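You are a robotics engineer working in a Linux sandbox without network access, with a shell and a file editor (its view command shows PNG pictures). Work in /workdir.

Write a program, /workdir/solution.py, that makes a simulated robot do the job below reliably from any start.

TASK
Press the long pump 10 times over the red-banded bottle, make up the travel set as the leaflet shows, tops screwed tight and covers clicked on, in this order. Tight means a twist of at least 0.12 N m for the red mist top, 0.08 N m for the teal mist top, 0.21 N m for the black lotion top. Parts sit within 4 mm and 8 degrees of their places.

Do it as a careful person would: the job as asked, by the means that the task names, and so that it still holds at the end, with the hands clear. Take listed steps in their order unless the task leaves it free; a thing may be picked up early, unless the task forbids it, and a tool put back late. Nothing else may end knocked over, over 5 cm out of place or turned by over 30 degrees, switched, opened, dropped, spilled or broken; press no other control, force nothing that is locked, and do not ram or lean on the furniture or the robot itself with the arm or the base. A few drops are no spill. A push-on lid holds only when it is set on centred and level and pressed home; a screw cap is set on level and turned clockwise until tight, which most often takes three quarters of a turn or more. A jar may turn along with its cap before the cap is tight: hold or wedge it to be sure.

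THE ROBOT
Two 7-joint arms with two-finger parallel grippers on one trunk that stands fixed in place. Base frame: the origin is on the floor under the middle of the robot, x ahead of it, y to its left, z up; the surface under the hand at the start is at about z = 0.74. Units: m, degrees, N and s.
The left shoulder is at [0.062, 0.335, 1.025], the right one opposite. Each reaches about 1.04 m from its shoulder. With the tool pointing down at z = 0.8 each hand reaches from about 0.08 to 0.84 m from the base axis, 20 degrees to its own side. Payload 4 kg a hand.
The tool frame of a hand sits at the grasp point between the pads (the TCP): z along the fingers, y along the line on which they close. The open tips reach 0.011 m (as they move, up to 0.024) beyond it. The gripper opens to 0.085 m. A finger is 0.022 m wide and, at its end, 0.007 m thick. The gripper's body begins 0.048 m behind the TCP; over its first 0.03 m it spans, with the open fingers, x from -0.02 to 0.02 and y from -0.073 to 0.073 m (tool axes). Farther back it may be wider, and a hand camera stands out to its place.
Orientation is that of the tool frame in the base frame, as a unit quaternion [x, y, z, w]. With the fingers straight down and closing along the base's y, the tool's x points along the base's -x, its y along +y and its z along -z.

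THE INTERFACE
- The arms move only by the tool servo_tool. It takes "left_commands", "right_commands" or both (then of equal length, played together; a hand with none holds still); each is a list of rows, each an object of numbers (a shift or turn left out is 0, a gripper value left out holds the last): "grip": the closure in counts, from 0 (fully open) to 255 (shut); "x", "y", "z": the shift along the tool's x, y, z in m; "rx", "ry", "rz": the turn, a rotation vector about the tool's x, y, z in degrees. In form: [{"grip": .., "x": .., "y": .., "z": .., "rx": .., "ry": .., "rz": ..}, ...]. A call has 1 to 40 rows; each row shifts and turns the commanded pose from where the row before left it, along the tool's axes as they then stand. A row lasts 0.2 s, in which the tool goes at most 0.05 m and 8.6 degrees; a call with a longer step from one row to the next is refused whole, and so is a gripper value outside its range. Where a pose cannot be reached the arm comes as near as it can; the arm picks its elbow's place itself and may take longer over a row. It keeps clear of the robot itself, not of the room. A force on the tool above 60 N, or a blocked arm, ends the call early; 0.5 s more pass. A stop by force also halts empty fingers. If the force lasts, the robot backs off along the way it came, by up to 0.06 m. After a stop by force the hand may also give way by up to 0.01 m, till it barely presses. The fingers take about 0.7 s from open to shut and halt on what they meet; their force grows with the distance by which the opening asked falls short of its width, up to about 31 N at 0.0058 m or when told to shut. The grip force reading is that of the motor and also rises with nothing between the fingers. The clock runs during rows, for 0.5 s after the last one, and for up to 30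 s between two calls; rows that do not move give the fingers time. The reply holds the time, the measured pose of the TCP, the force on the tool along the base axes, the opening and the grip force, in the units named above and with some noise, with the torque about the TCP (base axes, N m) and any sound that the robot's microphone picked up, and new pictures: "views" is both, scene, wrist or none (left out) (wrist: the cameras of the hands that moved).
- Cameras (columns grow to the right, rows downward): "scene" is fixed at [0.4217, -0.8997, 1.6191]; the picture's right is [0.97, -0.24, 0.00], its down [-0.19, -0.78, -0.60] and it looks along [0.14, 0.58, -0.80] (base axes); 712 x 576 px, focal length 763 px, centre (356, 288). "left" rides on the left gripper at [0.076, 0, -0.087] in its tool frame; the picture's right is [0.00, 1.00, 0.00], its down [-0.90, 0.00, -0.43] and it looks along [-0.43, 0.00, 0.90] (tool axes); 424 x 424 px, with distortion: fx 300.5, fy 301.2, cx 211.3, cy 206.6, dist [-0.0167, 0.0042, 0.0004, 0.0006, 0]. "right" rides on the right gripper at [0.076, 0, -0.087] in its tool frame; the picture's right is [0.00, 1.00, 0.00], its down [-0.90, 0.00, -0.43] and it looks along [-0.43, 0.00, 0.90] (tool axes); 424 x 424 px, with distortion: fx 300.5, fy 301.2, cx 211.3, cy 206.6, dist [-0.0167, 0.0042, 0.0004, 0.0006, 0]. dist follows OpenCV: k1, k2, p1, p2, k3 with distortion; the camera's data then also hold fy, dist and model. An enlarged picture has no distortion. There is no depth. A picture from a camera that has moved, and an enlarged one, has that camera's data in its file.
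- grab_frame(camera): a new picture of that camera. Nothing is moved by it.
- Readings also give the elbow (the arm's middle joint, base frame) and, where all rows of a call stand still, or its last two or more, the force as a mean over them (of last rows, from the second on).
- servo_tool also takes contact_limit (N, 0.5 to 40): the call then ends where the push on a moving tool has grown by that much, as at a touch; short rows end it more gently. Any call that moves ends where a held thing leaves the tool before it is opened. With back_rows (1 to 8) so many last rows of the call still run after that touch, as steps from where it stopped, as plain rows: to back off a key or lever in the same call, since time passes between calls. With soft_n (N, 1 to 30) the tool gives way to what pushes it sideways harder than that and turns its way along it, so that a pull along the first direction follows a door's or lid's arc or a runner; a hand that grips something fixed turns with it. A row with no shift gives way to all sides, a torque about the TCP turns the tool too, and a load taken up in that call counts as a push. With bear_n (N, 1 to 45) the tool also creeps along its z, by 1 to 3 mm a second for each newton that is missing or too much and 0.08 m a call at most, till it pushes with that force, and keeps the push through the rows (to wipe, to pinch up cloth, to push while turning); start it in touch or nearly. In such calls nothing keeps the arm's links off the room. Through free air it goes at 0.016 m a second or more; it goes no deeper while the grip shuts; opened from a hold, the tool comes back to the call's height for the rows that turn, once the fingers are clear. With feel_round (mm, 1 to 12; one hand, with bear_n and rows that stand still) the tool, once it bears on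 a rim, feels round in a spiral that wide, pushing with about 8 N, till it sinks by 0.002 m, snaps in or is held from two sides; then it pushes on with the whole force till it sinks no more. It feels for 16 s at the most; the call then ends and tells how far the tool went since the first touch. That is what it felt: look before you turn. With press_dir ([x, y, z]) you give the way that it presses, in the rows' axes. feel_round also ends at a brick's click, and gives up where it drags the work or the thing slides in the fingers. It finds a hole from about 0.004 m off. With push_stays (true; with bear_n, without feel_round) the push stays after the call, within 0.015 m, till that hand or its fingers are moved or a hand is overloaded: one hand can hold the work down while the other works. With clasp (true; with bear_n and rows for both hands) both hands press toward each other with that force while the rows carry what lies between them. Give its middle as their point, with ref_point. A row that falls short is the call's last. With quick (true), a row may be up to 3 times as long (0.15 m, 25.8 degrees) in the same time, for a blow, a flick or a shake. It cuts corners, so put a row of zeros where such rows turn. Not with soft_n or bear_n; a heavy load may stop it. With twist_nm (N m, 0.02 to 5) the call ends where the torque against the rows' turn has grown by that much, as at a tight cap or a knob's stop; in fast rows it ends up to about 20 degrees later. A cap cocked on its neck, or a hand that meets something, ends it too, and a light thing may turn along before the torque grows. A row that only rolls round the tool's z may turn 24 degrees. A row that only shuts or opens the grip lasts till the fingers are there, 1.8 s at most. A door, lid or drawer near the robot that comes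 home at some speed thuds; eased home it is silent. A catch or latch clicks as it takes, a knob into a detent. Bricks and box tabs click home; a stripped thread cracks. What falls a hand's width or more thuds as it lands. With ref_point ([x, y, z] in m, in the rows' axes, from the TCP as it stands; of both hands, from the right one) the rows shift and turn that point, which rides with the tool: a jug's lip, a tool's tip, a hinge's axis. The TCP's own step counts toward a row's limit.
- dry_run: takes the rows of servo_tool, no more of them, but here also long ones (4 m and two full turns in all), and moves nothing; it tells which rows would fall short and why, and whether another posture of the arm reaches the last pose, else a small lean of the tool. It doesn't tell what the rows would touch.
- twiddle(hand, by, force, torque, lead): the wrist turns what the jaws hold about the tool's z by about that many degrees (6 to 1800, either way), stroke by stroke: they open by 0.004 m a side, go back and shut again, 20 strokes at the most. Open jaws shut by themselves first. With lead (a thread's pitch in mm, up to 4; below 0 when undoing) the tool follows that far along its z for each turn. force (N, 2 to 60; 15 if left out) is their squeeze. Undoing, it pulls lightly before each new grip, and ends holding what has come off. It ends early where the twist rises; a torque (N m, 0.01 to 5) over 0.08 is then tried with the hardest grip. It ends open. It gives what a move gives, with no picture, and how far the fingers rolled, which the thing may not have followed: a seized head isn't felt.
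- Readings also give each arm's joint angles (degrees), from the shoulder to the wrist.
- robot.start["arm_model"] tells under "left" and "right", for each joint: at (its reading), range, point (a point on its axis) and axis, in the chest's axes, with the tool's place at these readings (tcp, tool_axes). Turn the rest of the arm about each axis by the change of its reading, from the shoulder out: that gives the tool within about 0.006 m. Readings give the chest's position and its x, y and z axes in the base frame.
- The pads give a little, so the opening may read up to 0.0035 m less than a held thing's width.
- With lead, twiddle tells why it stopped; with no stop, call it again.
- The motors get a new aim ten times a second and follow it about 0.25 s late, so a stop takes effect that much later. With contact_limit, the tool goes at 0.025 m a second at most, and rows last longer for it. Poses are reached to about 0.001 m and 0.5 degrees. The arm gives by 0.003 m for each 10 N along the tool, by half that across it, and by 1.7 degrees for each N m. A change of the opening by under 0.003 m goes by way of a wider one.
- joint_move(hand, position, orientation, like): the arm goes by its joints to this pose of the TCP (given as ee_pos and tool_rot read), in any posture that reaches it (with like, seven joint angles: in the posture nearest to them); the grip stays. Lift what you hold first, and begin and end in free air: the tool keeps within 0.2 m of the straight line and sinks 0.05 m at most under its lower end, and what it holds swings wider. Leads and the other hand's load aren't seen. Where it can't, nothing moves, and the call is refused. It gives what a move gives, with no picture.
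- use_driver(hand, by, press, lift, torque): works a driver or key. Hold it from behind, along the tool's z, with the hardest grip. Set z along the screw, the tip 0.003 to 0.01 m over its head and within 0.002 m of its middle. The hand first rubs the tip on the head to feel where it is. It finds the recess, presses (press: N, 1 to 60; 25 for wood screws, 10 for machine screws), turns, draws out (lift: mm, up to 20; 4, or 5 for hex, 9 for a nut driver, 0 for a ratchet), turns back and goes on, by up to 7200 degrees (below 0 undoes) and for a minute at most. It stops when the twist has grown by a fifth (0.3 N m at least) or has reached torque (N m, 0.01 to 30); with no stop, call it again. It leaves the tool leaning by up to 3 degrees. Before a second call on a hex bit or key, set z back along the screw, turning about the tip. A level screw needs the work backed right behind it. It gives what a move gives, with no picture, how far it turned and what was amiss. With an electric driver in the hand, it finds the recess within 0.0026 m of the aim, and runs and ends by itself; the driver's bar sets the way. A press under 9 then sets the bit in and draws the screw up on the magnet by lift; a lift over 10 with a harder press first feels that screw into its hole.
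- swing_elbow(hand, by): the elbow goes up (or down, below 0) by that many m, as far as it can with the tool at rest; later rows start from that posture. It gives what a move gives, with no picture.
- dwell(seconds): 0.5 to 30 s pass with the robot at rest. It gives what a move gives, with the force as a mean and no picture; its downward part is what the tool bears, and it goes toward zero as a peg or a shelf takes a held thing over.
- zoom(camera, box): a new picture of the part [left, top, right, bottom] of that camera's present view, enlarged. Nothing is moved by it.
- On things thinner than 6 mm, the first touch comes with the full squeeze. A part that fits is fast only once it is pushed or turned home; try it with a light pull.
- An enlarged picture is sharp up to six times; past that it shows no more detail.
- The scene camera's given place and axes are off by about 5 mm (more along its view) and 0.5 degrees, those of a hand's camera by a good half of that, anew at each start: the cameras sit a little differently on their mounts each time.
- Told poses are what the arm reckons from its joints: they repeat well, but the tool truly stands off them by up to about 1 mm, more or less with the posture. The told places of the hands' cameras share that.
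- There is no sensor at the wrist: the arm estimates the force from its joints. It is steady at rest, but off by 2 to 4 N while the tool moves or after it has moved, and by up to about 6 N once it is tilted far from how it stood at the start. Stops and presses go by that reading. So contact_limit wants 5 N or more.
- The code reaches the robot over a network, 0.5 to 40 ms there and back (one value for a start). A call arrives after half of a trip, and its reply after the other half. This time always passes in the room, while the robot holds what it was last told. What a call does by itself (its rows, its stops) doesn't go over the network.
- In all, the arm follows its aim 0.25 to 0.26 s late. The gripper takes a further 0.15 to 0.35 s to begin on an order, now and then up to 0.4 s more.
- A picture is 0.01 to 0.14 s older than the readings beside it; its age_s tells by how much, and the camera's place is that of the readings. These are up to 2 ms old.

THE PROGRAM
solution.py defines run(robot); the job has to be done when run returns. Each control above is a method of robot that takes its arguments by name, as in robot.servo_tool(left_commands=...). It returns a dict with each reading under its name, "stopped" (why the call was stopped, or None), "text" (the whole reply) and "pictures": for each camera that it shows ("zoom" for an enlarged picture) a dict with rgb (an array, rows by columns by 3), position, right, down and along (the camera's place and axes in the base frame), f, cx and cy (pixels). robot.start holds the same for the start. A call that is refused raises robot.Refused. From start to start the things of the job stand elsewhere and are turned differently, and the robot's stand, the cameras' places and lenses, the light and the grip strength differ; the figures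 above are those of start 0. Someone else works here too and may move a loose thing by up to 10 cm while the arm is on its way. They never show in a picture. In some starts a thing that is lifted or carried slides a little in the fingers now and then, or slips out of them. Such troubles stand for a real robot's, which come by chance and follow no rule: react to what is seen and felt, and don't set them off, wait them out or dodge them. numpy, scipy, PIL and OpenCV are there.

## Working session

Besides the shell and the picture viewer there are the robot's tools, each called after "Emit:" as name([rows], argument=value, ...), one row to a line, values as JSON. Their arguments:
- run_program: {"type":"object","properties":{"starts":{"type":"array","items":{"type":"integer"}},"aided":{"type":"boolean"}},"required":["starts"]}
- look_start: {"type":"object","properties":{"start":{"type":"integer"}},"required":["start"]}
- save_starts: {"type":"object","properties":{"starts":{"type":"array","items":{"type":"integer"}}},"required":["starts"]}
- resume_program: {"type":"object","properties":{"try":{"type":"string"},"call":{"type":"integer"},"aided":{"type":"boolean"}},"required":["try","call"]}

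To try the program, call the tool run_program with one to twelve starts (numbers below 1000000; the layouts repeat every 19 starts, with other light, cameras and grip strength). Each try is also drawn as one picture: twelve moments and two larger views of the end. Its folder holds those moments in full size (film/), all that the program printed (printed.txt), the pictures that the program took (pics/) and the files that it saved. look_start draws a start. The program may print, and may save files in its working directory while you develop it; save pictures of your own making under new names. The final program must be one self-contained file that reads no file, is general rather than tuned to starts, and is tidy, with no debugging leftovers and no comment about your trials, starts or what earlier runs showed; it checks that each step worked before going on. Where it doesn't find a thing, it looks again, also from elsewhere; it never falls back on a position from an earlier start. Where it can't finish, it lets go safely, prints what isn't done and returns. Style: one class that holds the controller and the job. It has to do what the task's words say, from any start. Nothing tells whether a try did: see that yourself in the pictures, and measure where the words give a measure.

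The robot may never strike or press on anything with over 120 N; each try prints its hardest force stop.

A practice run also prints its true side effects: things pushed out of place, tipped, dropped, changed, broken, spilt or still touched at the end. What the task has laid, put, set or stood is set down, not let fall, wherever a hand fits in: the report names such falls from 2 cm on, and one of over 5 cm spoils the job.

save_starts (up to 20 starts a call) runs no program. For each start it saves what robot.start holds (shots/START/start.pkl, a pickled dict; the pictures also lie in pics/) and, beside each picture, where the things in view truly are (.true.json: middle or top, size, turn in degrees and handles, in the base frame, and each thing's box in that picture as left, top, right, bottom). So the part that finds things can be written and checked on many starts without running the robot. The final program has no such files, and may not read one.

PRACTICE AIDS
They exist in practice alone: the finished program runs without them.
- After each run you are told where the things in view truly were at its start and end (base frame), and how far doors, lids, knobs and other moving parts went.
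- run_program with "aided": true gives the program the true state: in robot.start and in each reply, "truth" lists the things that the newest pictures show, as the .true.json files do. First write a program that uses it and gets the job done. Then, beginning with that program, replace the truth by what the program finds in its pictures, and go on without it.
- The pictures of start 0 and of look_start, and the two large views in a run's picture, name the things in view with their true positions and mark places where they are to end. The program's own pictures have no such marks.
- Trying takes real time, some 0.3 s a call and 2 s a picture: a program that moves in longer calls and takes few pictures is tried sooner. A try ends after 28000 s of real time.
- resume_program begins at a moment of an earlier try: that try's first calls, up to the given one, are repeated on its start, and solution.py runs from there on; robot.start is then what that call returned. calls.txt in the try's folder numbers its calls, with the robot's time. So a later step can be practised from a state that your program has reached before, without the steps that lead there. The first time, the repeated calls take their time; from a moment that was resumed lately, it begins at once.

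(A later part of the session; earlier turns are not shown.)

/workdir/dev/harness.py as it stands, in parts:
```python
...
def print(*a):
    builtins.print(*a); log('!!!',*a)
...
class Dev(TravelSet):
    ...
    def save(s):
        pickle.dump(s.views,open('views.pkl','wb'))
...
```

Emit:
run_program(starts=[65,66,67,68,88,92,93,94,108,109,81,82])

```text
start 65: the program ran to its end; ended at 812 s after 538 calls; force stops 0; side effects: none; picture: runs/039_start65/film.png
truly, at the start (base frame, m): long pump middle [0.759, -0.52, 0.94], slid to -0.0 (shut 0.0, open 0.02); red-banded bottle middle [0.54, -0.412, 0.785], turned -156.0 degrees; bamboo caddy middle [0.611, -0.325, 0.755], turned -91.0 degrees; teal-banded bottle middle [0.774, -0.286, 0.785], turned -105.0 degrees; black-banded bottle middle [0.478, -0.245, 0.785], turned -72.0 degrees; balm jar middle [0.719, -0.352, 0.762], turned -167.0 degrees; red mist top middle [0.71, -0.164, 0.794], turned -179.0 degrees; red cover middle [0.59, -0.165, 0.754], turned 1.0 degrees; teal mist top middle [0.711, -0.212, 0.794], turned -179.0 degrees; teal cover middle [0.609, -0.1, 0.754], turned 1.0 degrees; black lotion top middle [0.71, -0.116, 0.793], turned -179.0 degrees; teal mist button middle [0.711, -0.212, 0.851], slid to -0.0 (shut 0.0, open 0.005)
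truly, at the end (base frame, m): long pump middle [0.76, -0.52, 0.94], slid to -0.0 (shut 0.0, open 0.02); red-banded bottle middle [0.607, -0.293, 0.791], turned -156.0 degrees; bamboo caddy middle [0.55, -0.342, 0.755], turned -140.0 degrees; teal-banded bottle middle [0.569, -0.324, 0.791], turned -65.0 degrees; black-banded bottle middle [0.534, -0.356, 0.791], turned 87.0 degrees; balm jar middle [0.493, -0.39, 0.768], turned -167.0 degrees; red mist top middle [0.607, -0.293, 0.799], turned -30.0 degrees; red cover middle [0.607, -0.293, 0.853], turned 0.0 degrees; teal mist top middle [0.569, -0.324, 0.799], turned -13.0 degrees; teal cover middle [0.569, -0.324, 0.853], turned 1.0 degrees; black lotion top middle [0.534, -0.356, 0.798], turned -142.0 degrees; black lotion pump middle [0.53, -0.36, 0.857], slid to -0.0 (shut 0.0, open 0.006); teal mist button middle [0.569, -0.324, 0.857], slid to -0.0 (shut 0.0, open 0.005); red mist button middle [0.607, -0.293, 0.857], slid to -0.0 (shut 0.0, open 0.005); arcade stick case middle [0.655, 0.225, 0.787], turned -90.0 degrees; long-spouted pump top middle [0.771, -0.529, 0.829], turned -132.0 degrees
truly, parts that move: long pump slides from 0 (shut) to 20 (open) mm: -0 at the start, -0 to 20 on the way, -0 at the end; teal mist button slides from 0 (shut) to 5 (open) mm: -0 at the start, -0 to -0 on the way, -0 at the end; red mist button slides from 0 (shut) to 5 (open) mm: -0 at the start, -0 to -0 on the way, -0 at the end; black lotion pump slides from 0 (shut) to 6 (open) mm: -0 at the start, -0 to -0 on the way, -0 at the end
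The travel set is made up.

start 66: the program ran to its end; ended at 787 s after 518 calls; force stops 0; side effects: none; picture: runs/039_start66/film.png
truly, at the start (base frame, m): long pump middle [0.682, -0.54, 0.94], slid to -0.0 (shut 0.0, open 0.02); red-banded bottle middle [0.669, -0.656, 0.785], turned 36.0 degrees; bamboo caddy middle [0.695, -0.35, 0.755], turned -3.0 degrees; teal-banded bottle middle [0.565, -0.487, 0.785], turned -168.0 degrees; black-banded bottle middle [0.524, -0.407, 0.785], turned 89.0 degrees; balm jar middle [0.478, -0.558, 0.762], turned 89.0 degrees; red mist top middle [0.677, -0.188, 0.794], turned -169.0 degrees; red cover middle [0.559, -0.212, 0.754], turned 11.0 degrees; teal mist top middle [0.686, -0.235, 0.794], turned -169.0 degrees; teal cover middle [0.566, -0.144, 0.754], turned 11.0 degrees; black lotion top middle [0.667, -0.141, 0.793], turned -169.0 degrees; black lotion pump middle [0.662, -0.142, 0.851], slid to -0.0 (shut 0.0, open 0.006); red mist button middle [0.677, -0.188, 0.851], slid to -0.0 (shut 0.0, open 0.005); blue arcade button middle [0.57, -0.025, 0.754], turned 0.0 degrees; red arcade button middle [0.57, 0.035, 0.754], turned 0.0 degrees; teal mist button middle [0.686, -0.235, 0.851], slid to -0.0 (shut 0.0, open 0.005)
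truly, at the end (base frame, m): long pump middle [0.683, -0.54, 0.94], slid to -0.0 (shut 0.0, open 0.02); red-banded bottle middle [0.364, -0.375, 0.791], turned -17.0 degrees; bamboo caddy middle [0.428, -0.338, 0.755], turned 31.0 degrees; teal-banded bottle middle [0.405, -0.351, 0.791], turned -164.0 degrees; black-banded bottle middle [0.445, -0.327, 0.791], turned 71.0 degrees; balm jar middle [0.492, -0.301, 0.768], turned 89.0 degrees; red mist top middle [0.364, -0.375, 0.799], turned -41.0 degrees; red cover middle [0.364, -0.375, 0.853], turned 12.0 degrees; teal mist top middle [0.405, -0.351, 0.799], turned 13.0 degrees; teal cover middle [0.405, -0.351, 0.853], turned 11.0 degrees; black lotion top middle [0.445, -0.327, 0.798], turned 32.0 degrees; teal mist button middle [0.405, -0.351, 0.857], slid to -0.0 (shut 0.0, open 0.005); black lotion pump middle [0.449, -0.324, 0.857], slid to -0.0 (shut 0.0, open 0.006); red mist button middle [0.364, -0.375, 0.857], slid to -0.0 (shut 0.0, open 0.005); arcade stick case middle [0.655, 0.225, 0.787], turned -90.0 degrees; red arcade button middle [0.57, 0.035, 0.754], turned 0.0 degrees
truly, parts that move: long pump slides from 0 (shut) to 20 (open) mm: -0 at the start, -0 to 20 on the way, -0 at the end; black lotion pump slides from 0 (shut) to 6 (open) mm: -0 at the start, -0 to -0 on the way, -0 at the end; red mist button slides from 0 (shut) to 5 (open) mm: -0 at the start, -0 to -0 on the way, -0 at the end; teal mist button slides from 0 (shut) to 5 (open) mm: -0 at the start, -0 to -0 on the way, -0 at the end
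The travel set is made up.

start 67: the program ran to its end; ended at 763 s after 501 calls; force stops 0; side effects: none; picture: runs/039_start67/film.png
truly, at the start (base frame, m): long pump middle [0.743, -0.581, 0.94], slid to -0.0 (shut 0.0, open 0.02); red-banded bottle middle [0.753, -0.369, 0.785], turned -172.0 degrees; bamboo caddy middle [0.612, -0.376, 0.755], turned -84.0 degrees; teal-banded bottle middle [0.502, -0.37, 0.785], turned -124.0 degrees; black-banded bottle middle [0.702, -0.393, 0.785], turned -94.0 degrees; balm jar middle [0.509, -0.455, 0.762], turned -21.0 degrees; red mist top middle [0.701, -0.135, 0.794], turned -174.0 degrees; red cover middle [0.582, -0.147, 0.754], turned 6.0 degrees; teal mist top middle [0.706, -0.183, 0.794], turned -174.0 degrees; teal cover middle [0.595, -0.08, 0.754], turned 6.0 degrees; black lotion top middle [0.697, -0.087, 0.793], turned -174.0 degrees
truly, at the end (base frame, m): long pump middle [0.744, -0.581, 0.94], slid to -0.0 (shut 0.0, open 0.02); red-banded bottle middle [0.362, -0.34, 0.791], turned -164.0 degrees; bamboo caddy middle [0.427, -0.303, 0.755], turned 30.0 degrees; teal-banded bottle middle [0.404, -0.315, 0.791], turned -134.0 degrees; black-banded bottle middle [0.445, -0.292, 0.791], turned -95.0 degrees; balm jar middle [0.492, -0.267, 0.768], turned -22.0 degrees; red mist top middle [0.362, -0.34, 0.799], turned -25.0 degrees; red cover middle [0.362, -0.34, 0.853], turned 5.0 degrees; teal mist top middle [0.404, -0.315, 0.799], turned -5.0 degrees; teal cover middle [0.404, -0.315, 0.853], turned 45.0 degrees; black lotion top middle [0.445, -0.292, 0.798], turned 31.0 degrees; teal mist button middle [0.404, -0.315, 0.857], slid to -0.0 (shut 0.0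, open 0.005); black lotion pump middle [0.449, -0.289, 0.857], slid to -0.0 (shut 0.0, open 0.006); red mist button middle [0.362, -0.34, 0.857], slid to -0.0 (shut 0.0, open 0.005); arcade stick case middle [0.655, 0.225, 0.787], turned -90.0 degrees; red arcade button middle [0.57, 0.035, 0.754], turned 0.0 degrees
truly, parts that move: long pump slides from 0 (shut) to 20 (open) mm: -0 at the start, -0 to 20 on the way, -0 at the end; teal mist button slides from 0 (shut) to 5 (open) mm: -0 at the start, -0 to -0 on the way, -0 at the end; red mist button slides from 0 (shut) to 5 (open) mm: -0 at the start, -0 to -0 on the way, -0 at the end; black lotion pump slides from 0 (shut) to 6 (open) mm: -0 at the start, -0 to -0 on the way, -0 at the end
The travel set is made up.

start 68: the program ran to its end; ended at 744 s after 491 calls; force stops 0; side effects: none; picture: runs/039_start68/film.png
truly, at the start (base frame, m): long pump middle [0.751, -0.557, 0.94], slid to -0.0 (shut 0.0, open 0.02); red-banded bottle middle [0.613, -0.443, 0.785], turned 20.0 degrees; bamboo caddy middle [0.452, -0.343, 0.755], turned 160.0 degrees; teal-banded bottle middle [0.535, -0.582, 0.785], turned 11.0 degrees; black-banded bottle middle [0.789, -0.373, 0.785], turned 62.0 degrees; balm jar middle [0.512, -0.113, 0.762], turned 0.0 degrees; red mist top middle [0.721, -0.197, 0.794], turned 177.0 degrees; red cover middle [0.601, -0.19, 0.754], turned -3.0 degrees; teal mist top middle [0.718, -0.244, 0.794], turned 177.0 degrees; teal cover middle [0.625, -0.126, 0.754], turned -3.0 degrees; black lotion top middle [0.724, -0.149, 0.793], turned 177.0 degrees
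truly, at the end (base frame, m): long pump middle [0.752, -0.557, 0.94], slid to -0.0 (shut 0.0, open 0.02); red-banded bottle middle [0.384, -0.402, 0.791], turned 19.0 degrees; bamboo caddy middle [0.448, -0.364, 0.755], turned 31.0 degrees; teal-banded bottle middle [0.426, -0.378, 0.791], turned 1.0 degrees; black-banded bottle middle [0.467, -0.351, 0.791], turned 51.0 degrees; balm jar middle [0.512, -0.327, 0.768], turned 0.0 degrees; red mist top middle [0.384, -0.402, 0.799], turned -24.0 degrees; red cover middle [0.384, -0.402, 0.853], turned -4.0 degrees; teal mist top middle [0.426, -0.378, 0.799], turned -12.0 degrees; teal cover middle [0.426, -0.378, 0.853], turned -4.0 degrees; black lotion top middle [0.467, -0.351, 0.798], turned 31.0 degrees; teal mist button middle [0.426, -0.378, 0.857], slid to -0.0 (shut 0.0, open 0.005); black lotion pump middle [0.471, -0.348, 0.857], slid to -0.0 (shut 0.0, open 0.006); red mist button middle [0.384, -0.402, 0.857], slid to -0.0 (shut 0.0, open 0.005); arcade stick case middle [0.655, 0.225, 0.787], turned -90.0 degrees; red arcade button middle [0.57, 0.035, 0.754], turned 0.0 degrees
truly, parts that move: long pump slides from 0 (shut) to 20 (open) mm: -0 at the start, -0 to 20 on the way, -0 at the end; teal mist button slides from 0 (shut) to 5 (open) mm: -0 at the start, -0 to -0 on the way, -0 at the end; red mist button slides from 0 (shut) to 5 (open) mm: -0 at the start, -0 to -0 on the way, -0 at the end; black lotion pump slides from 0 (shut) to 6 (open) mm: -0 at the start, -0 to -0 on the way, -0 at the end
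The travel set is made up.

start 88: the program ran to its end; ended at 787 s after 518 calls; force stops 0; side effects: none; picture: runs/039_start88/film.png
truly, at the start (base frame, m): long pump middle [0.689, -0.576, 0.94], slid to -0.0 (shut 0.0, open 0.02); red-banded bottle middle [0.442, -0.252, 0.785], turned 25.0 degrees; bamboo caddy middle [0.514, -0.576, 0.755], turned -177.0 degrees; teal-banded bottle middle [0.645, -0.479, 0.785], turned -132.0 degrees; black-banded bottle middle [0.389, -0.424, 0.785], turned 120.0 degrees; balm jar middle [0.505, -0.35, 0.762], turned 136.0 degrees; red mist top middle [0.63, -0.237, 0.794], turned 175.0 degrees; red cover middle [0.51, -0.226, 0.754], turned -5.0 degrees; teal mist top middle [0.625, -0.284, 0.794], turned 175.0 degrees; teal cover middle [0.536, -0.163, 0.754], turned -5.0 degrees; black lotion top middle [0.634, -0.189, 0.793], turned 175.0 degrees; teal mist button middle [0.625, -0.284, 0.851], slid to -0.0 (shut 0.0, open 0.005)
truly, at the end (base frame, m): long pump middle [0.69, -0.576, 0.94], slid to -0.0 (shut 0.0, open 0.02); red-banded bottle middle [0.344, -0.545, 0.791], turned -55.0 degrees; bamboo caddy middle [0.414, -0.521, 0.755], turned 20.0 degrees; teal-banded bottle middle [0.388, -0.53, 0.791], turned 179.0 degrees; black-banded bottle middle [0.435, -0.513, 0.791], turned 99.0 degrees; balm jar middle [0.485, -0.497, 0.768], turned 137.0 degrees; red mist top middle [0.344, -0.545, 0.799], turned -57.0 degrees; red cover middle [0.344, -0.545, 0.853], turned -6.0 degrees; teal mist top middle [0.388, -0.53, 0.799], turned -3.0 degrees; teal cover middle [0.388, -0.53, 0.853], turned -5.0 degrees; black lotion top middle [0.435, -0.513, 0.798], turned 22.0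 degrees; teal mist button middle [0.388, -0.53, 0.857], slid to -0.0 (shut 0.0, open 0.005); black lotion pump middle [0.439, -0.511, 0.857], slid to -0.0 (shut 0.0, open 0.006); red mist button middle [0.344, -0.545, 0.857], slid to -0.0 (shut 0.0, open 0.005); arcade stick case middle [0.605, 0.175, 0.787], turned -90.0 degrees; long-spouted pump top middle [0.694, -0.589, 0.829], turned -163.0 degrees
truly, parts that move: long pump slides from 0 (shut) to 20 (open) mm: -0 at the start, -0 to 20 on the way, -0 at the end; teal mist button slides from 0 (shut) to 5 (open) mm: -0 at the start, -0 to -0 on the way, -0 at the end; red mist button slides from 0 (shut) to 5 (open) mm: -0 at the start, -0 to -0 on the way, -0 at the end; black lotion pump slides from 0 (shut) to 6 (open) mm: -0 at the start, -0 to -0 on the way, -0 at the end
The travel set is made up.

start 92: the program ran to its end; ended at 738 s after 470 calls; force stops 0; side effects: none; picture: runs/039_start92/film.png
truly, at the start (base frame, m): long pump middle [0.668, -0.506, 0.94], slid to -0.0 (shut 0.0, open 0.02); red-banded bottle middle [0.529, -0.569, 0.785], turned -90.0 degrees; bamboo caddy middle [0.48, -0.321, 0.755], turned -135.0 degrees; teal-banded bottle middle [0.643, -0.303, 0.785], turned -16.0 degrees; black-banded bottle middle [0.719, -0.399, 0.785], turned -169.0 degrees; balm jar middle [0.705, -0.309, 0.762], turned 162.0 degrees; red mist top middle [0.67, -0.165, 0.794], turned 180.0 degrees; red cover middle [0.55, -0.165, 0.754], turned 0.0 degrees; teal mist top middle [0.67, -0.213, 0.794], turned 180.0 degrees; teal cover middle [0.57, -0.1, 0.754], turned 0.0 degrees; black lotion top middle [0.67, -0.117, 0.793], turned 180.0 degrees; black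 lotion pump middle [0.665, -0.117, 0.851], slid to -0.0 (shut 0.0, open 0.006); red arcade button middle [0.52, 0.035, 0.754], turned 0.0 degrees; blue arcade button middle [0.52, -0.025, 0.754], turned 0.0 degrees; red mist button middle [0.67, -0.165, 0.851], slid to -0.0 (shut 0.0, open 0.005); red arcade button middle [0.58, 0.035, 0.754], turned 0.0 degrees
truly, at the end (base frame, m): long pump middle [0.669, -0.506, 0.94], slid to -0.0 (shut 0.0, open 0.02); red-banded bottle middle [0.408, -0.421, 0.791], turned -116.0 degrees; bamboo caddy middle [0.471, -0.382, 0.755], turned 31.0 degrees; teal-banded bottle middle [0.446, -0.395, 0.791], turned -20.0 degrees; black-banded bottle middle [0.488, -0.37, 0.791], turned 123.0 degrees; balm jar middle [0.535, -0.345, 0.768], turned 133.0 degrees; red mist top middle [0.408, -0.421, 0.799], turned -36.0 degrees; red cover middle [0.408, -0.421, 0.853], turned -1.0 degrees; teal mist top middle [0.446, -0.395, 0.799], turned 0.0 degrees; teal cover middle [0.446, -0.395, 0.853], turned 0.0 degrees; black lotion top middle [0.488, -0.37, 0.798], turned 33.0 degrees; teal mist button middle [0.446, -0.395, 0.857], slid to -0.0 (shut 0.0, open 0.005); black lotion pump middle [0.493, -0.367, 0.857], slid to -0.0 (shut 0.0, open 0.006); red mist button middle [0.408, -0.421, 0.857], slid to -0.0 (shut 0.0, open 0.005); long-spouted pump top middle [0.675, -0.519, 0.829], turned -154.0 degrees; arcade stick case middle [0.605, 0.225, 0.787], turned -90.0 degrees
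truly, parts that move: long pump slides from 0 (shut) to 20 (open) mm: -0 at the start, -0 to 20 on the way, -0 at the end; black lotion pump slides from 0 (shut) to 6 (open) mm: -0 at the start, -0 to -0 on the way, -0 at the end; red mist button slides from 0 (shut) to 5 (open) mm: -0 at the start, -0 to -0 on the way, -0 at the end; teal mist button slides from 0 (shut) to 5 (open) mm: -0 at the start, -0 to -0 on the way, -0 at the end
The travel set is made up.

start 93: the program ran to its end; ended at 830 s after 573 calls; force stops 0; side effects: none; picture: runs/039_start93/film.png
truly, at the start (base frame, m): long pump middle [0.739, -0.553, 0.94], slid to -0.0 (shut 0.0, open 0.02); red-banded bottle middle [0.611, -0.562, 0.785], turned 39.0 degrees; bamboo caddy middle [0.528, -0.332, 0.755], turned -112.0 degrees; teal-banded bottle middle [0.741, -0.266, 0.785], turned 1.0 degrees; black-banded bottle middle [0.566, -0.506, 0.785], turned -8.0 degrees; balm jar middle [0.664, -0.397, 0.762], turned -79.0 degrees; red mist top middle [0.678, -0.146, 0.794], turned -179.0 degrees; red cover middle [0.558, -0.148, 0.754], turned 1.0 degrees; teal mist top middle [0.679, -0.194, 0.794], turned -179.0 degrees; teal cover middle [0.577, -0.082, 0.754], turned 1.0 degrees; black lotion top middle [0.677, -0.098, 0.793], turned -179.0 degrees; black lotion pump middle [0.672, -0.098, 0.851], slid to -0.0 (shut 0.0, open 0.006); red mist button middle [0.678, -0.146, 0.851], slid to -0.0 (shut 0.0, open 0.005); blue arcade button middle [0.52, -0.025, 0.754], turned 0.0 degrees; red arcade button middle [0.52, 0.035, 0.754], turned 0.0 degrees; yellow arcade button middle [0.58, -0.025, 0.754], turned 0.0 degrees
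truly, at the end (base frame, m): long pump middle [0.74, -0.553, 0.94], slid to -0.0 (shut 0.0, open 0.02); red-banded bottle middle [0.59, -0.294, 0.791], turned 21.0 degrees; bamboo caddy middle [0.532, -0.342, 0.755], turned -142.0 degrees; teal-banded bottle middle [0.552, -0.324, 0.791], turned -36.0 degrees; black-banded bottle middle [0.513, -0.355, 0.791], turned -28.0 degrees; balm jar middle [0.472, -0.386, 0.768], turned -78.0 degrees; red mist top middle [0.59, -0.294, 0.799], turned -20.0 degrees; red cover middle [0.59, -0.294, 0.853], turned 0.0 degrees; teal mist top middle [0.552, -0.324, 0.799], turned -8.0 degrees; teal cover middle [0.552, -0.324, 0.853], turned 1.0 degrees; black lotion top middle [0.513, -0.355, 0.798], turned -144.0 degrees; black lotion pump middle [0.509, -0.358, 0.857], slid to -0.0 (shut 0.0, open 0.006); teal mist button middle [0.552, -0.324, 0.857], slid to -0.0 (shut 0.0, open 0.005); red mist button middle [0.59, -0.294, 0.857], slid to -0.0 (shut 0.0, open 0.005); arcade stick case middle [0.605, 0.225, 0.787], turned -90.0 degrees; red arcade button middle [0.52, 0.035, 0.754], turned 0.0 degrees
truly, parts that move: long pump slides from 0 (shut) to 20 (open) mm: -0 at the start, -0 to 20 on the way, -0 at the end; black lotion pump slides from 0 (shut) to 6 (open) mm: -0 at the start, -0 to -0 on the way, -0 at the end; red mist button slides from 0 (shut) to 5 (open) mm: -0 at the start, -0 to -0 on the way, -0 at the end; teal mist button slides from 0 (shut) to 5 (open) mm: -0 at the start, -0 to -0 on the way, -0 at the end
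The travel set is made up.

start 94: the program ran to its end; ended at 852 s after 579 calls; force stops 0; side effects: none; picture: runs/039_start94/film.png
truly, at the start (base frame, m): long pump middle [0.693, -0.6, 0.94], slid to -0.0 (shut 0.0, open 0.02); red-banded bottle middle [0.621, -0.376, 0.785], turned -172.0 degrees; bamboo caddy middle [0.532, -0.426, 0.755], turned 89.0 degrees; teal-banded bottle middle [0.535, -0.617, 0.785], turned -58.0 degrees; black-banded bottle middle [0.719, -0.341, 0.785], turned -117.0 degrees; balm jar middle [0.674, -0.499, 0.762], turned -61.0 degrees; red mist top middle [0.652, -0.2, 0.794], turned 178.0 degrees; red cover middle [0.532, -0.196, 0.754], turned -2.0 degrees; teal mist top middle [0.65, -0.248, 0.794], turned 178.0 degrees; teal cover middle [0.554, -0.132, 0.754], turned -2.0 degrees; black lotion top middle [0.654, -0.152, 0.793], turned 178.0 degrees
truly, at the end (base frame, m): long pump middle [0.694, -0.601, 0.94], slid to -0.0 (shut 0.0, open 0.02); red-banded bottle middle [0.571, -0.403, 0.791], turned -172.0 degrees; bamboo caddy middle [0.506, -0.442, 0.755], turned -150.0 degrees; teal-banded bottle middle [0.53, -0.427, 0.791], turned -77.0 degrees; black-banded bottle middle [0.488, -0.452, 0.791], turned -143.0 degrees; balm jar middle [0.443, -0.478, 0.768], turned -32.0 degrees; red mist top middle [0.571, -0.403, 0.799], turned -31.0 degrees; red cover middle [0.571, -0.403, 0.853], turned -4.0 degrees; teal mist top middle [0.53, -0.427, 0.799], turned -16.0 degrees; teal cover middle [0.53, -0.427, 0.853], turned 18.0 degrees; black lotion top middle [0.488, -0.452, 0.798], turned -150.0 degrees; black lotion pump middle [0.483, -0.455, 0.857], slid to -0.0 (shut 0.0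, open 0.006); teal mist button middle [0.53, -0.427, 0.857], slid to -0.0 (shut 0.0, open 0.005); red mist button middle [0.571, -0.403, 0.857], slid to -0.0 (shut 0.0, open 0.005); arcade stick case middle [0.605, 0.175, 0.787], turned -90.0 degrees; red arcade button middle [0.52, -0.015, 0.754], turned 0.0 degrees
truly, parts that move: long pump slides from 0 (shut) to 20 (open) mm: -0 at the start, -0 to 20 on the way, -0 at the end; teal mist button slides from 0 (shut) to 5 (open) mm: -0 at the start, -0 to -0 on the way, -0 at the end; red mist button slides from 0 (shut) to 5 (open) mm: -0 at the start, -0 to -0 on the way, -0 at the end; black lotion pump slides from 0 (shut) to 6 (open) mm: -0 at the start, -0 to -0 on the way, -0 at the end
The travel set is made up.

start 108: the program ran to its end; ended at 775 s after 507 calls; force stops 0; side effects: none; picture: runs/039_start108/film.png
truly, at the start (base frame, m): long pump middle [0.633, -0.622, 0.94], slid to -0.0 (shut 0.0, open 0.02); red-banded bottle middle [0.555, -0.488, 0.785], turned -154.0 degrees; bamboo caddy middle [0.359, -0.437, 0.755], turned -48.0 degrees; teal-banded bottle middle [0.572, -0.313, 0.785], turned 136.0 degrees; black-banded bottle middle [0.629, -0.392, 0.785], turned 15.0 degrees; balm jar middle [0.622, -0.482, 0.762], turned 53.0 degrees; red mist top middle [0.644, -0.22, 0.794], turned -169.0 degrees; red cover middle [0.527, -0.243, 0.754], turned 11.0 degrees; teal mist top middle [0.654, -0.267, 0.794], turned -169.0 degrees; teal cover middle [0.534, -0.175, 0.754], turned 11.0 degrees; black lotion top middle [0.635, -0.173, 0.793], turned -169.0 degrees; black lotion pump middle [0.63, -0.174, 0.851], slid to -0.0 (shut 0.0, open 0.006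); red mist button middle [0.644, -0.22, 0.851], slid to -0.0 (shut 0.0, open 0.005); red arcade button middle [0.52, -0.015, 0.754], turned 0.0 degrees
truly, at the end (base frame, m): long pump middle [0.634, -0.623, 0.94], slid to -0.0 (shut 0.0, open 0.02); red-banded bottle middle [0.313, -0.475, 0.791], turned -93.0 degrees; bamboo caddy middle [0.381, -0.446, 0.755], turned 22.0 degrees; teal-banded bottle middle [0.358, -0.456, 0.791], turned 136.0 degrees; black-banded bottle middle [0.4, -0.438, 0.791], turned -5.0 degrees; balm jar middle [0.451, -0.419, 0.768], turned 53.0 degrees; red mist top middle [0.313, -0.475, 0.799], turned -55.0 degrees; red cover middle [0.313, -0.475, 0.853], turned 10.0 degrees; teal mist top middle [0.358, -0.456, 0.799], turned -6.0 degrees; teal cover middle [0.358, -0.456, 0.853], turned 11.0 degrees; black lotion top middle [0.4, -0.438, 0.798], turned 24.0 degrees; teal mist button middle [0.358, -0.456, 0.857], slid to -0.0 (shut 0.0, open 0.005); black lotion pump middle [0.405, -0.436, 0.857], slid to -0.0 (shut 0.0, open 0.006); red mist button middle [0.313, -0.475, 0.857], slid to -0.0 (shut 0.0, open 0.005); arcade stick case middle [0.605, 0.175, 0.787], turned -90.0 degrees; red arcade button middle [0.52, -0.015, 0.754], turned 0.0 degrees
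truly, parts that move: long pump slides from 0 (shut) to 20 (open) mm: -0 at the start, -0 to 20 on the way, -0 at the end; black lotion pump slides from 0 (shut) to 6 (open) mm: -0 at the start, -0 to -0 on the way, -0 at the end; red mist button slides from 0 (shut) to 5 (open) mm: -0 at the start, -0 to -0 on the way, -0 at the end; teal mist button slides from 0 (shut) to 5 (open) mm: -0 at the start, -0 to -0 on the way, -0 at the end
The travel set is made up.

start 109: the program ran to its end; ended at 753 s after 498 calls; force stops 0; side effects: none; picture: runs/039_start109/film.png
truly, at the start (base frame, m): long pump middle [0.687, -0.676, 0.94], slid to -0.0 (shut 0.0, open 0.02); red-banded bottle middle [0.491, -0.744, 0.785], turned 4.0 degrees; bamboo caddy middle [0.561, -0.411, 0.755], turned 99.0 degrees; teal-banded bottle middle [0.443, -0.477, 0.785], turned -77.0 degrees; black-banded bottle middle [0.611, -0.577, 0.785], turned -85.0 degrees; balm jar middle [0.424, -0.403, 0.762], turned 169.0 degrees; red mist top middle [0.665, -0.271, 0.794], turned 180.0 degrees; red cover middle [0.545, -0.27, 0.754], turned 0.0 degrees; teal mist top middle [0.665, -0.319, 0.794], turned 180.0 degrees; teal cover middle [0.566, -0.205, 0.754], turned 0.0 degrees; black lotion top middle [0.666, -0.223, 0.793], turned 180.0 degrees; red arcade button middle [0.52, -0.065, 0.754], turned 0.0 degrees; black lotion pump middle [0.66, -0.223, 0.851], slid to -0.0 (shut 0.0, open 0.006); blue arcade button middle [0.52, -0.125, 0.754], turned 0.0 degrees; red arcade button middle [0.58, -0.065, 0.754], turned 0.0 degrees; yellow arcade button middle [0.58, -0.125, 0.754], turned 0.0 degrees
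truly, at the end (base frame, m): long pump middle [0.688, -0.676, 0.94], slid to -0.0 (shut 0.0, open 0.02); red-banded bottle middle [0.325, -0.27, 0.791], turned 7.0 degrees; bamboo caddy middle [0.392, -0.242, 0.755], turned 24.0 degrees; teal-banded bottle middle [0.367, -0.251, 0.791], turned -79.0 degrees; black-banded bottle middle [0.412, -0.232, 0.791], turned -128.0 degrees; balm jar middle [0.461, -0.212, 0.768], turned 168.0 degrees; red mist top middle [0.325, -0.27, 0.799], turned -68.0 degrees; red cover middle [0.325, -0.27, 0.853], turned 0.0 degrees; teal mist top middle [0.367, -0.251, 0.799], turned -7.0 degrees; teal cover middle [0.367, -0.251, 0.853], turned -1.0 degrees; black lotion top middle [0.412, -0.232, 0.798], turned 24.0 degrees; teal mist button middle [0.367, -0.251, 0.857], slid to -0.0 (shut 0.0, open 0.005); black lotion pump middle [0.417, -0.23, 0.857], slid to -0.0 (shut 0.0, open 0.006); red mist button middle [0.325, -0.27, 0.857], slid to -0.0 (shut 0.0, open 0.005); arcade stick case middle [0.605, 0.125, 0.787], turned -90.0 degrees; blue arcade button middle [0.52, -0.125, 0.754], turned 0.0 degrees
truly, parts that move: long pump slides from 0 (shut) to 20 (open) mm: -0 at the start, -0 to 20 on the way, -0 at the end; black lotion pump slides from 0 (shut) to 6 (open) mm: -0 at the start, -0 to -0 on the way, -0 at the end; teal mist button slides from 0 (shut) to 5 (open) mm: -0 at the start, -0 to -0 on the way, -0 at the end; red mist button slides from 0 (shut) to 5 (open) mm: -0 at the start, -0 to -0 on the way, -0 at the end
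The travel set is made up.

start 81: the program ran to its end; ended at 742 s after 486 calls; force stops 0; side effects: none; picture: runs/039_start81/film.png
truly, at the start (base frame, m): long pump middle [0.645, -0.552, 0.94], slid to -0.0 (shut 0.0, open 0.02); red-banded bottle middle [0.454, -0.372, 0.785], turned -16.0 degrees; bamboo caddy middle [0.613, -0.394, 0.755], turned -178.0 degrees; teal-banded bottle middle [0.378, -0.336, 0.785], turned 157.0 degrees; black-banded bottle middle [0.309, -0.534, 0.785], turned 4.0 degrees; balm jar middle [0.538, -0.568, 0.762], turned -5.0 degrees; red mist top middle [0.569, -0.24, 0.794], turned 172.0 degrees; red cover middle [0.45, -0.224, 0.754], turned -8.0 degrees; teal mist top middle [0.562, -0.287, 0.794], turned 172.0 degrees; teal cover middle [0.479, -0.162, 0.754], turned -8.0 degrees; black lotion top middle [0.575, -0.192, 0.793], turned 172.0 degrees; black lotion pump middle [0.57, -0.192, 0.851], slid to -0.0 (shut 0.0, open 0.006); red mist button middle [0.569, -0.24, 0.851], slid to -0.0 (shut 0.0, open 0.005); teal mist button middle [0.562, -0.287, 0.851], slid to -0.0 (shut 0.0, open 0.005); blue arcade button middle [0.52, -0.025, 0.754], turned 0.0 degrees; red arcade button middle [0.52, 0.035, 0.754], turned 0.0 degrees
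truly, at the end (base frame, m): long pump middle [0.646, -0.553, 0.94], slid to -0.0 (shut 0.0, open 0.02); red-banded bottle middle [0.402, -0.5, 0.791], turned -17.0 degrees; bamboo caddy middle [0.468, -0.463, 0.755], turned 30.0 degrees; teal-banded bottle middle [0.445, -0.475, 0.791], turned 155.0 degrees; black-banded bottle middle [0.486, -0.452, 0.791], turned -20.0 degrees; balm jar middle [0.53, -0.426, 0.768], turned -105.0 degrees; red mist top middle [0.402, -0.5, 0.799], turned -38.0 degrees; red cover middle [0.402, -0.5, 0.853], turned -9.0 degrees; teal mist top middle [0.445, -0.475, 0.799], turned -10.0 degrees; teal cover middle [0.445, -0.475, 0.853], turned -8.0 degrees; black lotion top middle [0.486, -0.452, 0.798], turned 32.0 degrees; teal mist button middle [0.445, -0.475, 0.857], slid to -0.0 (shut 0.0, open 0.005); black lotion pump middle [0.49, -0.449, 0.857], slid to -0.0 (shut 0.0, open 0.006); red mist button middle [0.402, -0.5, 0.857], slid to -0.0 (shut 0.0, open 0.005); long-spouted pump top middle [0.646, -0.567, 0.829], turned -179.0 degrees; arcade stick case middle [0.605, 0.225, 0.787], turned -90.0 degrees
truly, parts that move: long pump slides from 0 (shut) to 20 (open) mm: -0 at the start, -0 to 20 on the way, -0 at the end; black lotion pump slides from 0 (shut) to 6 (open) mm: -0 at the start, -0 to -0 on the way, -0 at the end; red mist button slides from 0 (shut) to 5 (open) mm: -0 at the start, -0 to -0 on the way, -0 at the end; teal mist button slides from 0 (shut) to 5 (open) mm: -0 at the start, -0 to -0 on the way, -0 at the end
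The travel set is made up.

start 82: the program ran to its end; ended at 725 s after 481 calls; force stops 0; side effects: none; picture: runs/039_start82/film.png
truly, at the start (base frame, m): long pump middle [0.741, -0.533, 0.94], slid to -0.0 (shut 0.0, open 0.02); red-banded bottle middle [0.486, -0.503, 0.785], turned -96.0 degrees; bamboo caddy middle [0.487, -0.347, 0.755], turned 120.0 degrees; teal-banded bottle middle [0.672, -0.459, 0.785], turned 108.0 degrees; black-banded bottle middle [0.758, -0.406, 0.785], turned -21.0 degrees; balm jar middle [0.734, -0.693, 0.762], turned 160.0 degrees; red mist top middle [0.729, -0.251, 0.794], turned 168.0 degrees; red cover middle [0.612, -0.227, 0.754], turned -12.0 degrees; teal mist top middle [0.72, -0.298, 0.794], turned 168.0 degrees; teal cover middle [0.644, -0.168, 0.754], turned -12.0 degrees; black lotion top middle [0.739, -0.204, 0.793], turned 168.0 degrees; red arcade button middle [0.57, -0.015, 0.754], turned 0.0 degrees; blue arcade button middle [0.57, -0.075, 0.754], turned 0.0 degrees; red arcade button middle [0.63, -0.015, 0.754], turned 0.0 degrees; long-spouted pump top middle [0.749, -0.544, 0.829], turned -146.0 degrees; yellow arcade button middle [0.63, -0.075, 0.754], turned 0.0 degrees
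truly, at the end (base frame, m): long pump middle [0.742, -0.533, 0.94], slid to -0.0 (shut 0.0, open 0.02); red-banded bottle middle [0.382, -0.374, 0.791], turned -104.0 degrees; bamboo caddy middle [0.449, -0.339, 0.755], turned 29.0 degrees; teal-banded bottle middle [0.427, -0.352, 0.791], turned 60.0 degrees; black-banded bottle middle [0.469, -0.328, 0.791], turned -41.0 degrees; balm jar middle [0.512, -0.303, 0.768], turned 79.0 degrees; red mist top middle [0.382, -0.374, 0.799], turned -33.0 degrees; red cover middle [0.382, -0.374, 0.853], turned -12.0 degrees; teal mist top middle [0.427, -0.352, 0.799], turned -17.0 degrees; teal cover middle [0.427, -0.352, 0.853], turned -12.0 degrees; black lotion top middle [0.469, -0.328, 0.798], turned 32.0 degrees; teal mist button middle [0.427, -0.352, 0.857], slid to -0.0 (shut 0.0, open 0.005); black lotion pump middle [0.473, -0.325, 0.857], slid to -0.0 (shut 0.0, open 0.006); red mist button middle [0.382, -0.374, 0.857], slid to -0.0 (shut 0.0, open 0.005); arcade stick case middle [0.655, 0.175, 0.787], turned -90.0 degrees; red arcade button middle [0.57, -0.015, 0.754], turned 0.0 degrees
truly, parts that move: long pump slides from 0 (shut) to 20 (open) mm: -0 at the start, -0 to 20 on the way, -0 at the end; teal mist button slides from 0 (shut) to 5 (open) mm: -0 at the start, -0 to -0 on the way, -0 at the end; red mist button slides from 0 (shut) to 5 (open) mm: -0 at the start, -0 to -0 on the way, -0 at the end; black lotion pump slides from 0 (shut) to 6 (open) mm: -0 at the start, -0 to -0 on the way, -0 at the end
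The travel set is made up.
```

```bash
cd /workdir && cmp solution.py sol_039.py && cmp solution.py runs/039_start82/solution.py && echo "same file as ran" && for d in runs/039_*; do echo "$d: $(cat $d/printed.txt | tr '\n' '|')"; done; ls runs/039_start82 runs/039_start82/film
cat > off/q3.py <<'E'
import numpy as np
# caddy x,y,yaw | red | teal | black | jar | lotion yaw   (end poses as reported by the run)
R={65:(.55,-.342,-140,.607,-.293,.569,-.324,.534,-.356,.493,-.39,-142),
66:(.428,-.338,31,.364,-.375,.405,-.351,.445,-.327,.492,-.301,32),
67:(.427,-.303,30,.362,-.34,.404,-.315,.445,-.292,.492,-.267,31),
68:(.448,-.364,31,.384,-.402,.426,-.378,.467,-.351,.512,-.327,31),
88:(.414,-.521,20,.344,-.545,.388,-.53,.435,-.513,.485,-.497,22),
92:(.471,-.382,31,.408,-.421,.446,-.395,.488,-.37,.535,-.345,33),
93:(.532,-.342,-142,.59,-.294,.552,-.324,.513,-.355,.472,-.386,-144),
94:(.506,-.442,-150,.571,-.403,.53,-.427,.488,-.452,.443,-.478,-150),
108:(.381,-.446,22,.313,-.475,.358,-.456,.4,-.438,.451,-.419,24),
109:(.392,-.242,24,.325,-.27,.367,-.251,.412,-.232,.461,-.212,24),
81:(.468,-.463,30,.402,-.5,.445,-.475,.486,-.452,.53,-.426,32),
82:(.449,-.339,29,.382,-.374,.427,-.352,.469,-.328,.512,-.303,32)}
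for s,r in R.items():
    u=np.array([np.cos(np.radians(r[2])),np.sin(np.radians(r[2]))])
    e=[1000*np.linalg.norm(np.array(r[3+2*i:5+2*i])-r[:2]-a*u) for i,a in enumerate((-.075,-.027,.021,.073))]
    print(s,'off place (mm)',np.round(e,1),'spout off (deg)',r[11]-r[2])
E
python3 off/q3.py
python3 - <<'E'
from PIL import Image, ImageDraw
import glob
ds=sorted(glob.glob('/workdir/runs/039_*'))
print(Image.open(ds[0]+'/film.png').size)
W=Image.new('RGB',(4*424,3*424))
for k,d in enumerate(ds):
    f=sorted(glob.glob(d+'/pics/*.png'))[-2]
    W.paste(Image.open(f).convert('RGB').resize((424,424)),(424*(k%4),424*(k//4)))
    ImageDraw.Draw(W).text((424*(k%4)+4,424*(k//4)+4),d.split('start')[-1],fill=(255,255,0))
W.save('/workdir/v/a.png')
E
```

```text
same file as ran
runs/039_start108: The travel set is made up.|
runs/039_start109: The travel set is made up.|
runs/039_start65: The travel set is made up.|
runs/039_start66: The travel set is made up.|
runs/039_start67: The travel set is made up.|
runs/039_start68: The travel set is made up.|
runs/039_start81: The travel set is made up.|
runs/039_start82: The travel set is made up.|
runs/039_start88: The travel set is made up.|
runs/039_start92: The travel set is made up.|
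runs/039_start93: The travel set is made up.|
runs/039_start94: The travel set is made up.|
runs/039_start82:
calls.txt
film
film.png
pics
printed.txt
solution.py

runs/039_start82/film:
00_0s.png
01_23s.png
02_71s.png
03_109s.png
04_139s.png
05_173s.png
06_221s.png
07_275s.png
08_348s.png
09_477s.png
10_590s.png
11_725s.png
65 off place (mm) [0.9 1.8 0.5 1.5] spout off (deg) -2
66 off place (mm) [1.7 0.9 1.  1.5] spout off (deg) 1
67 off place (mm) [0.5 1.5 0.5 1.8] spout off (deg) 1
68 off place (mm) [0.7 1.1 2.4 1.5] spout off (deg) 0
88 off place (mm) [1.7 0.7 1.5 2.6] spout off (deg) 2
92 off place (mm) [1.3 2.1 1.6 1.5] spout off (deg) 2
93 off place (mm) [2.1 1.9 2.5 2.6] spout off (deg) -2
94 off place (mm) [1.5 1.6 0.5 0.5] spout off (deg) 0
108 off place (mm) [1.8 2.  0.5 2.3] spout off (deg) 2
109 off place (mm) [2.9 2.  1.7 2.3] spout off (deg) 0
81 off place (mm) [1.2 1.5 0.5 1.3] spout off (deg) 2
82 off place (mm) [2.  1.6 1.8 1. ] spout off (deg) 3
(1280, 1000)
```

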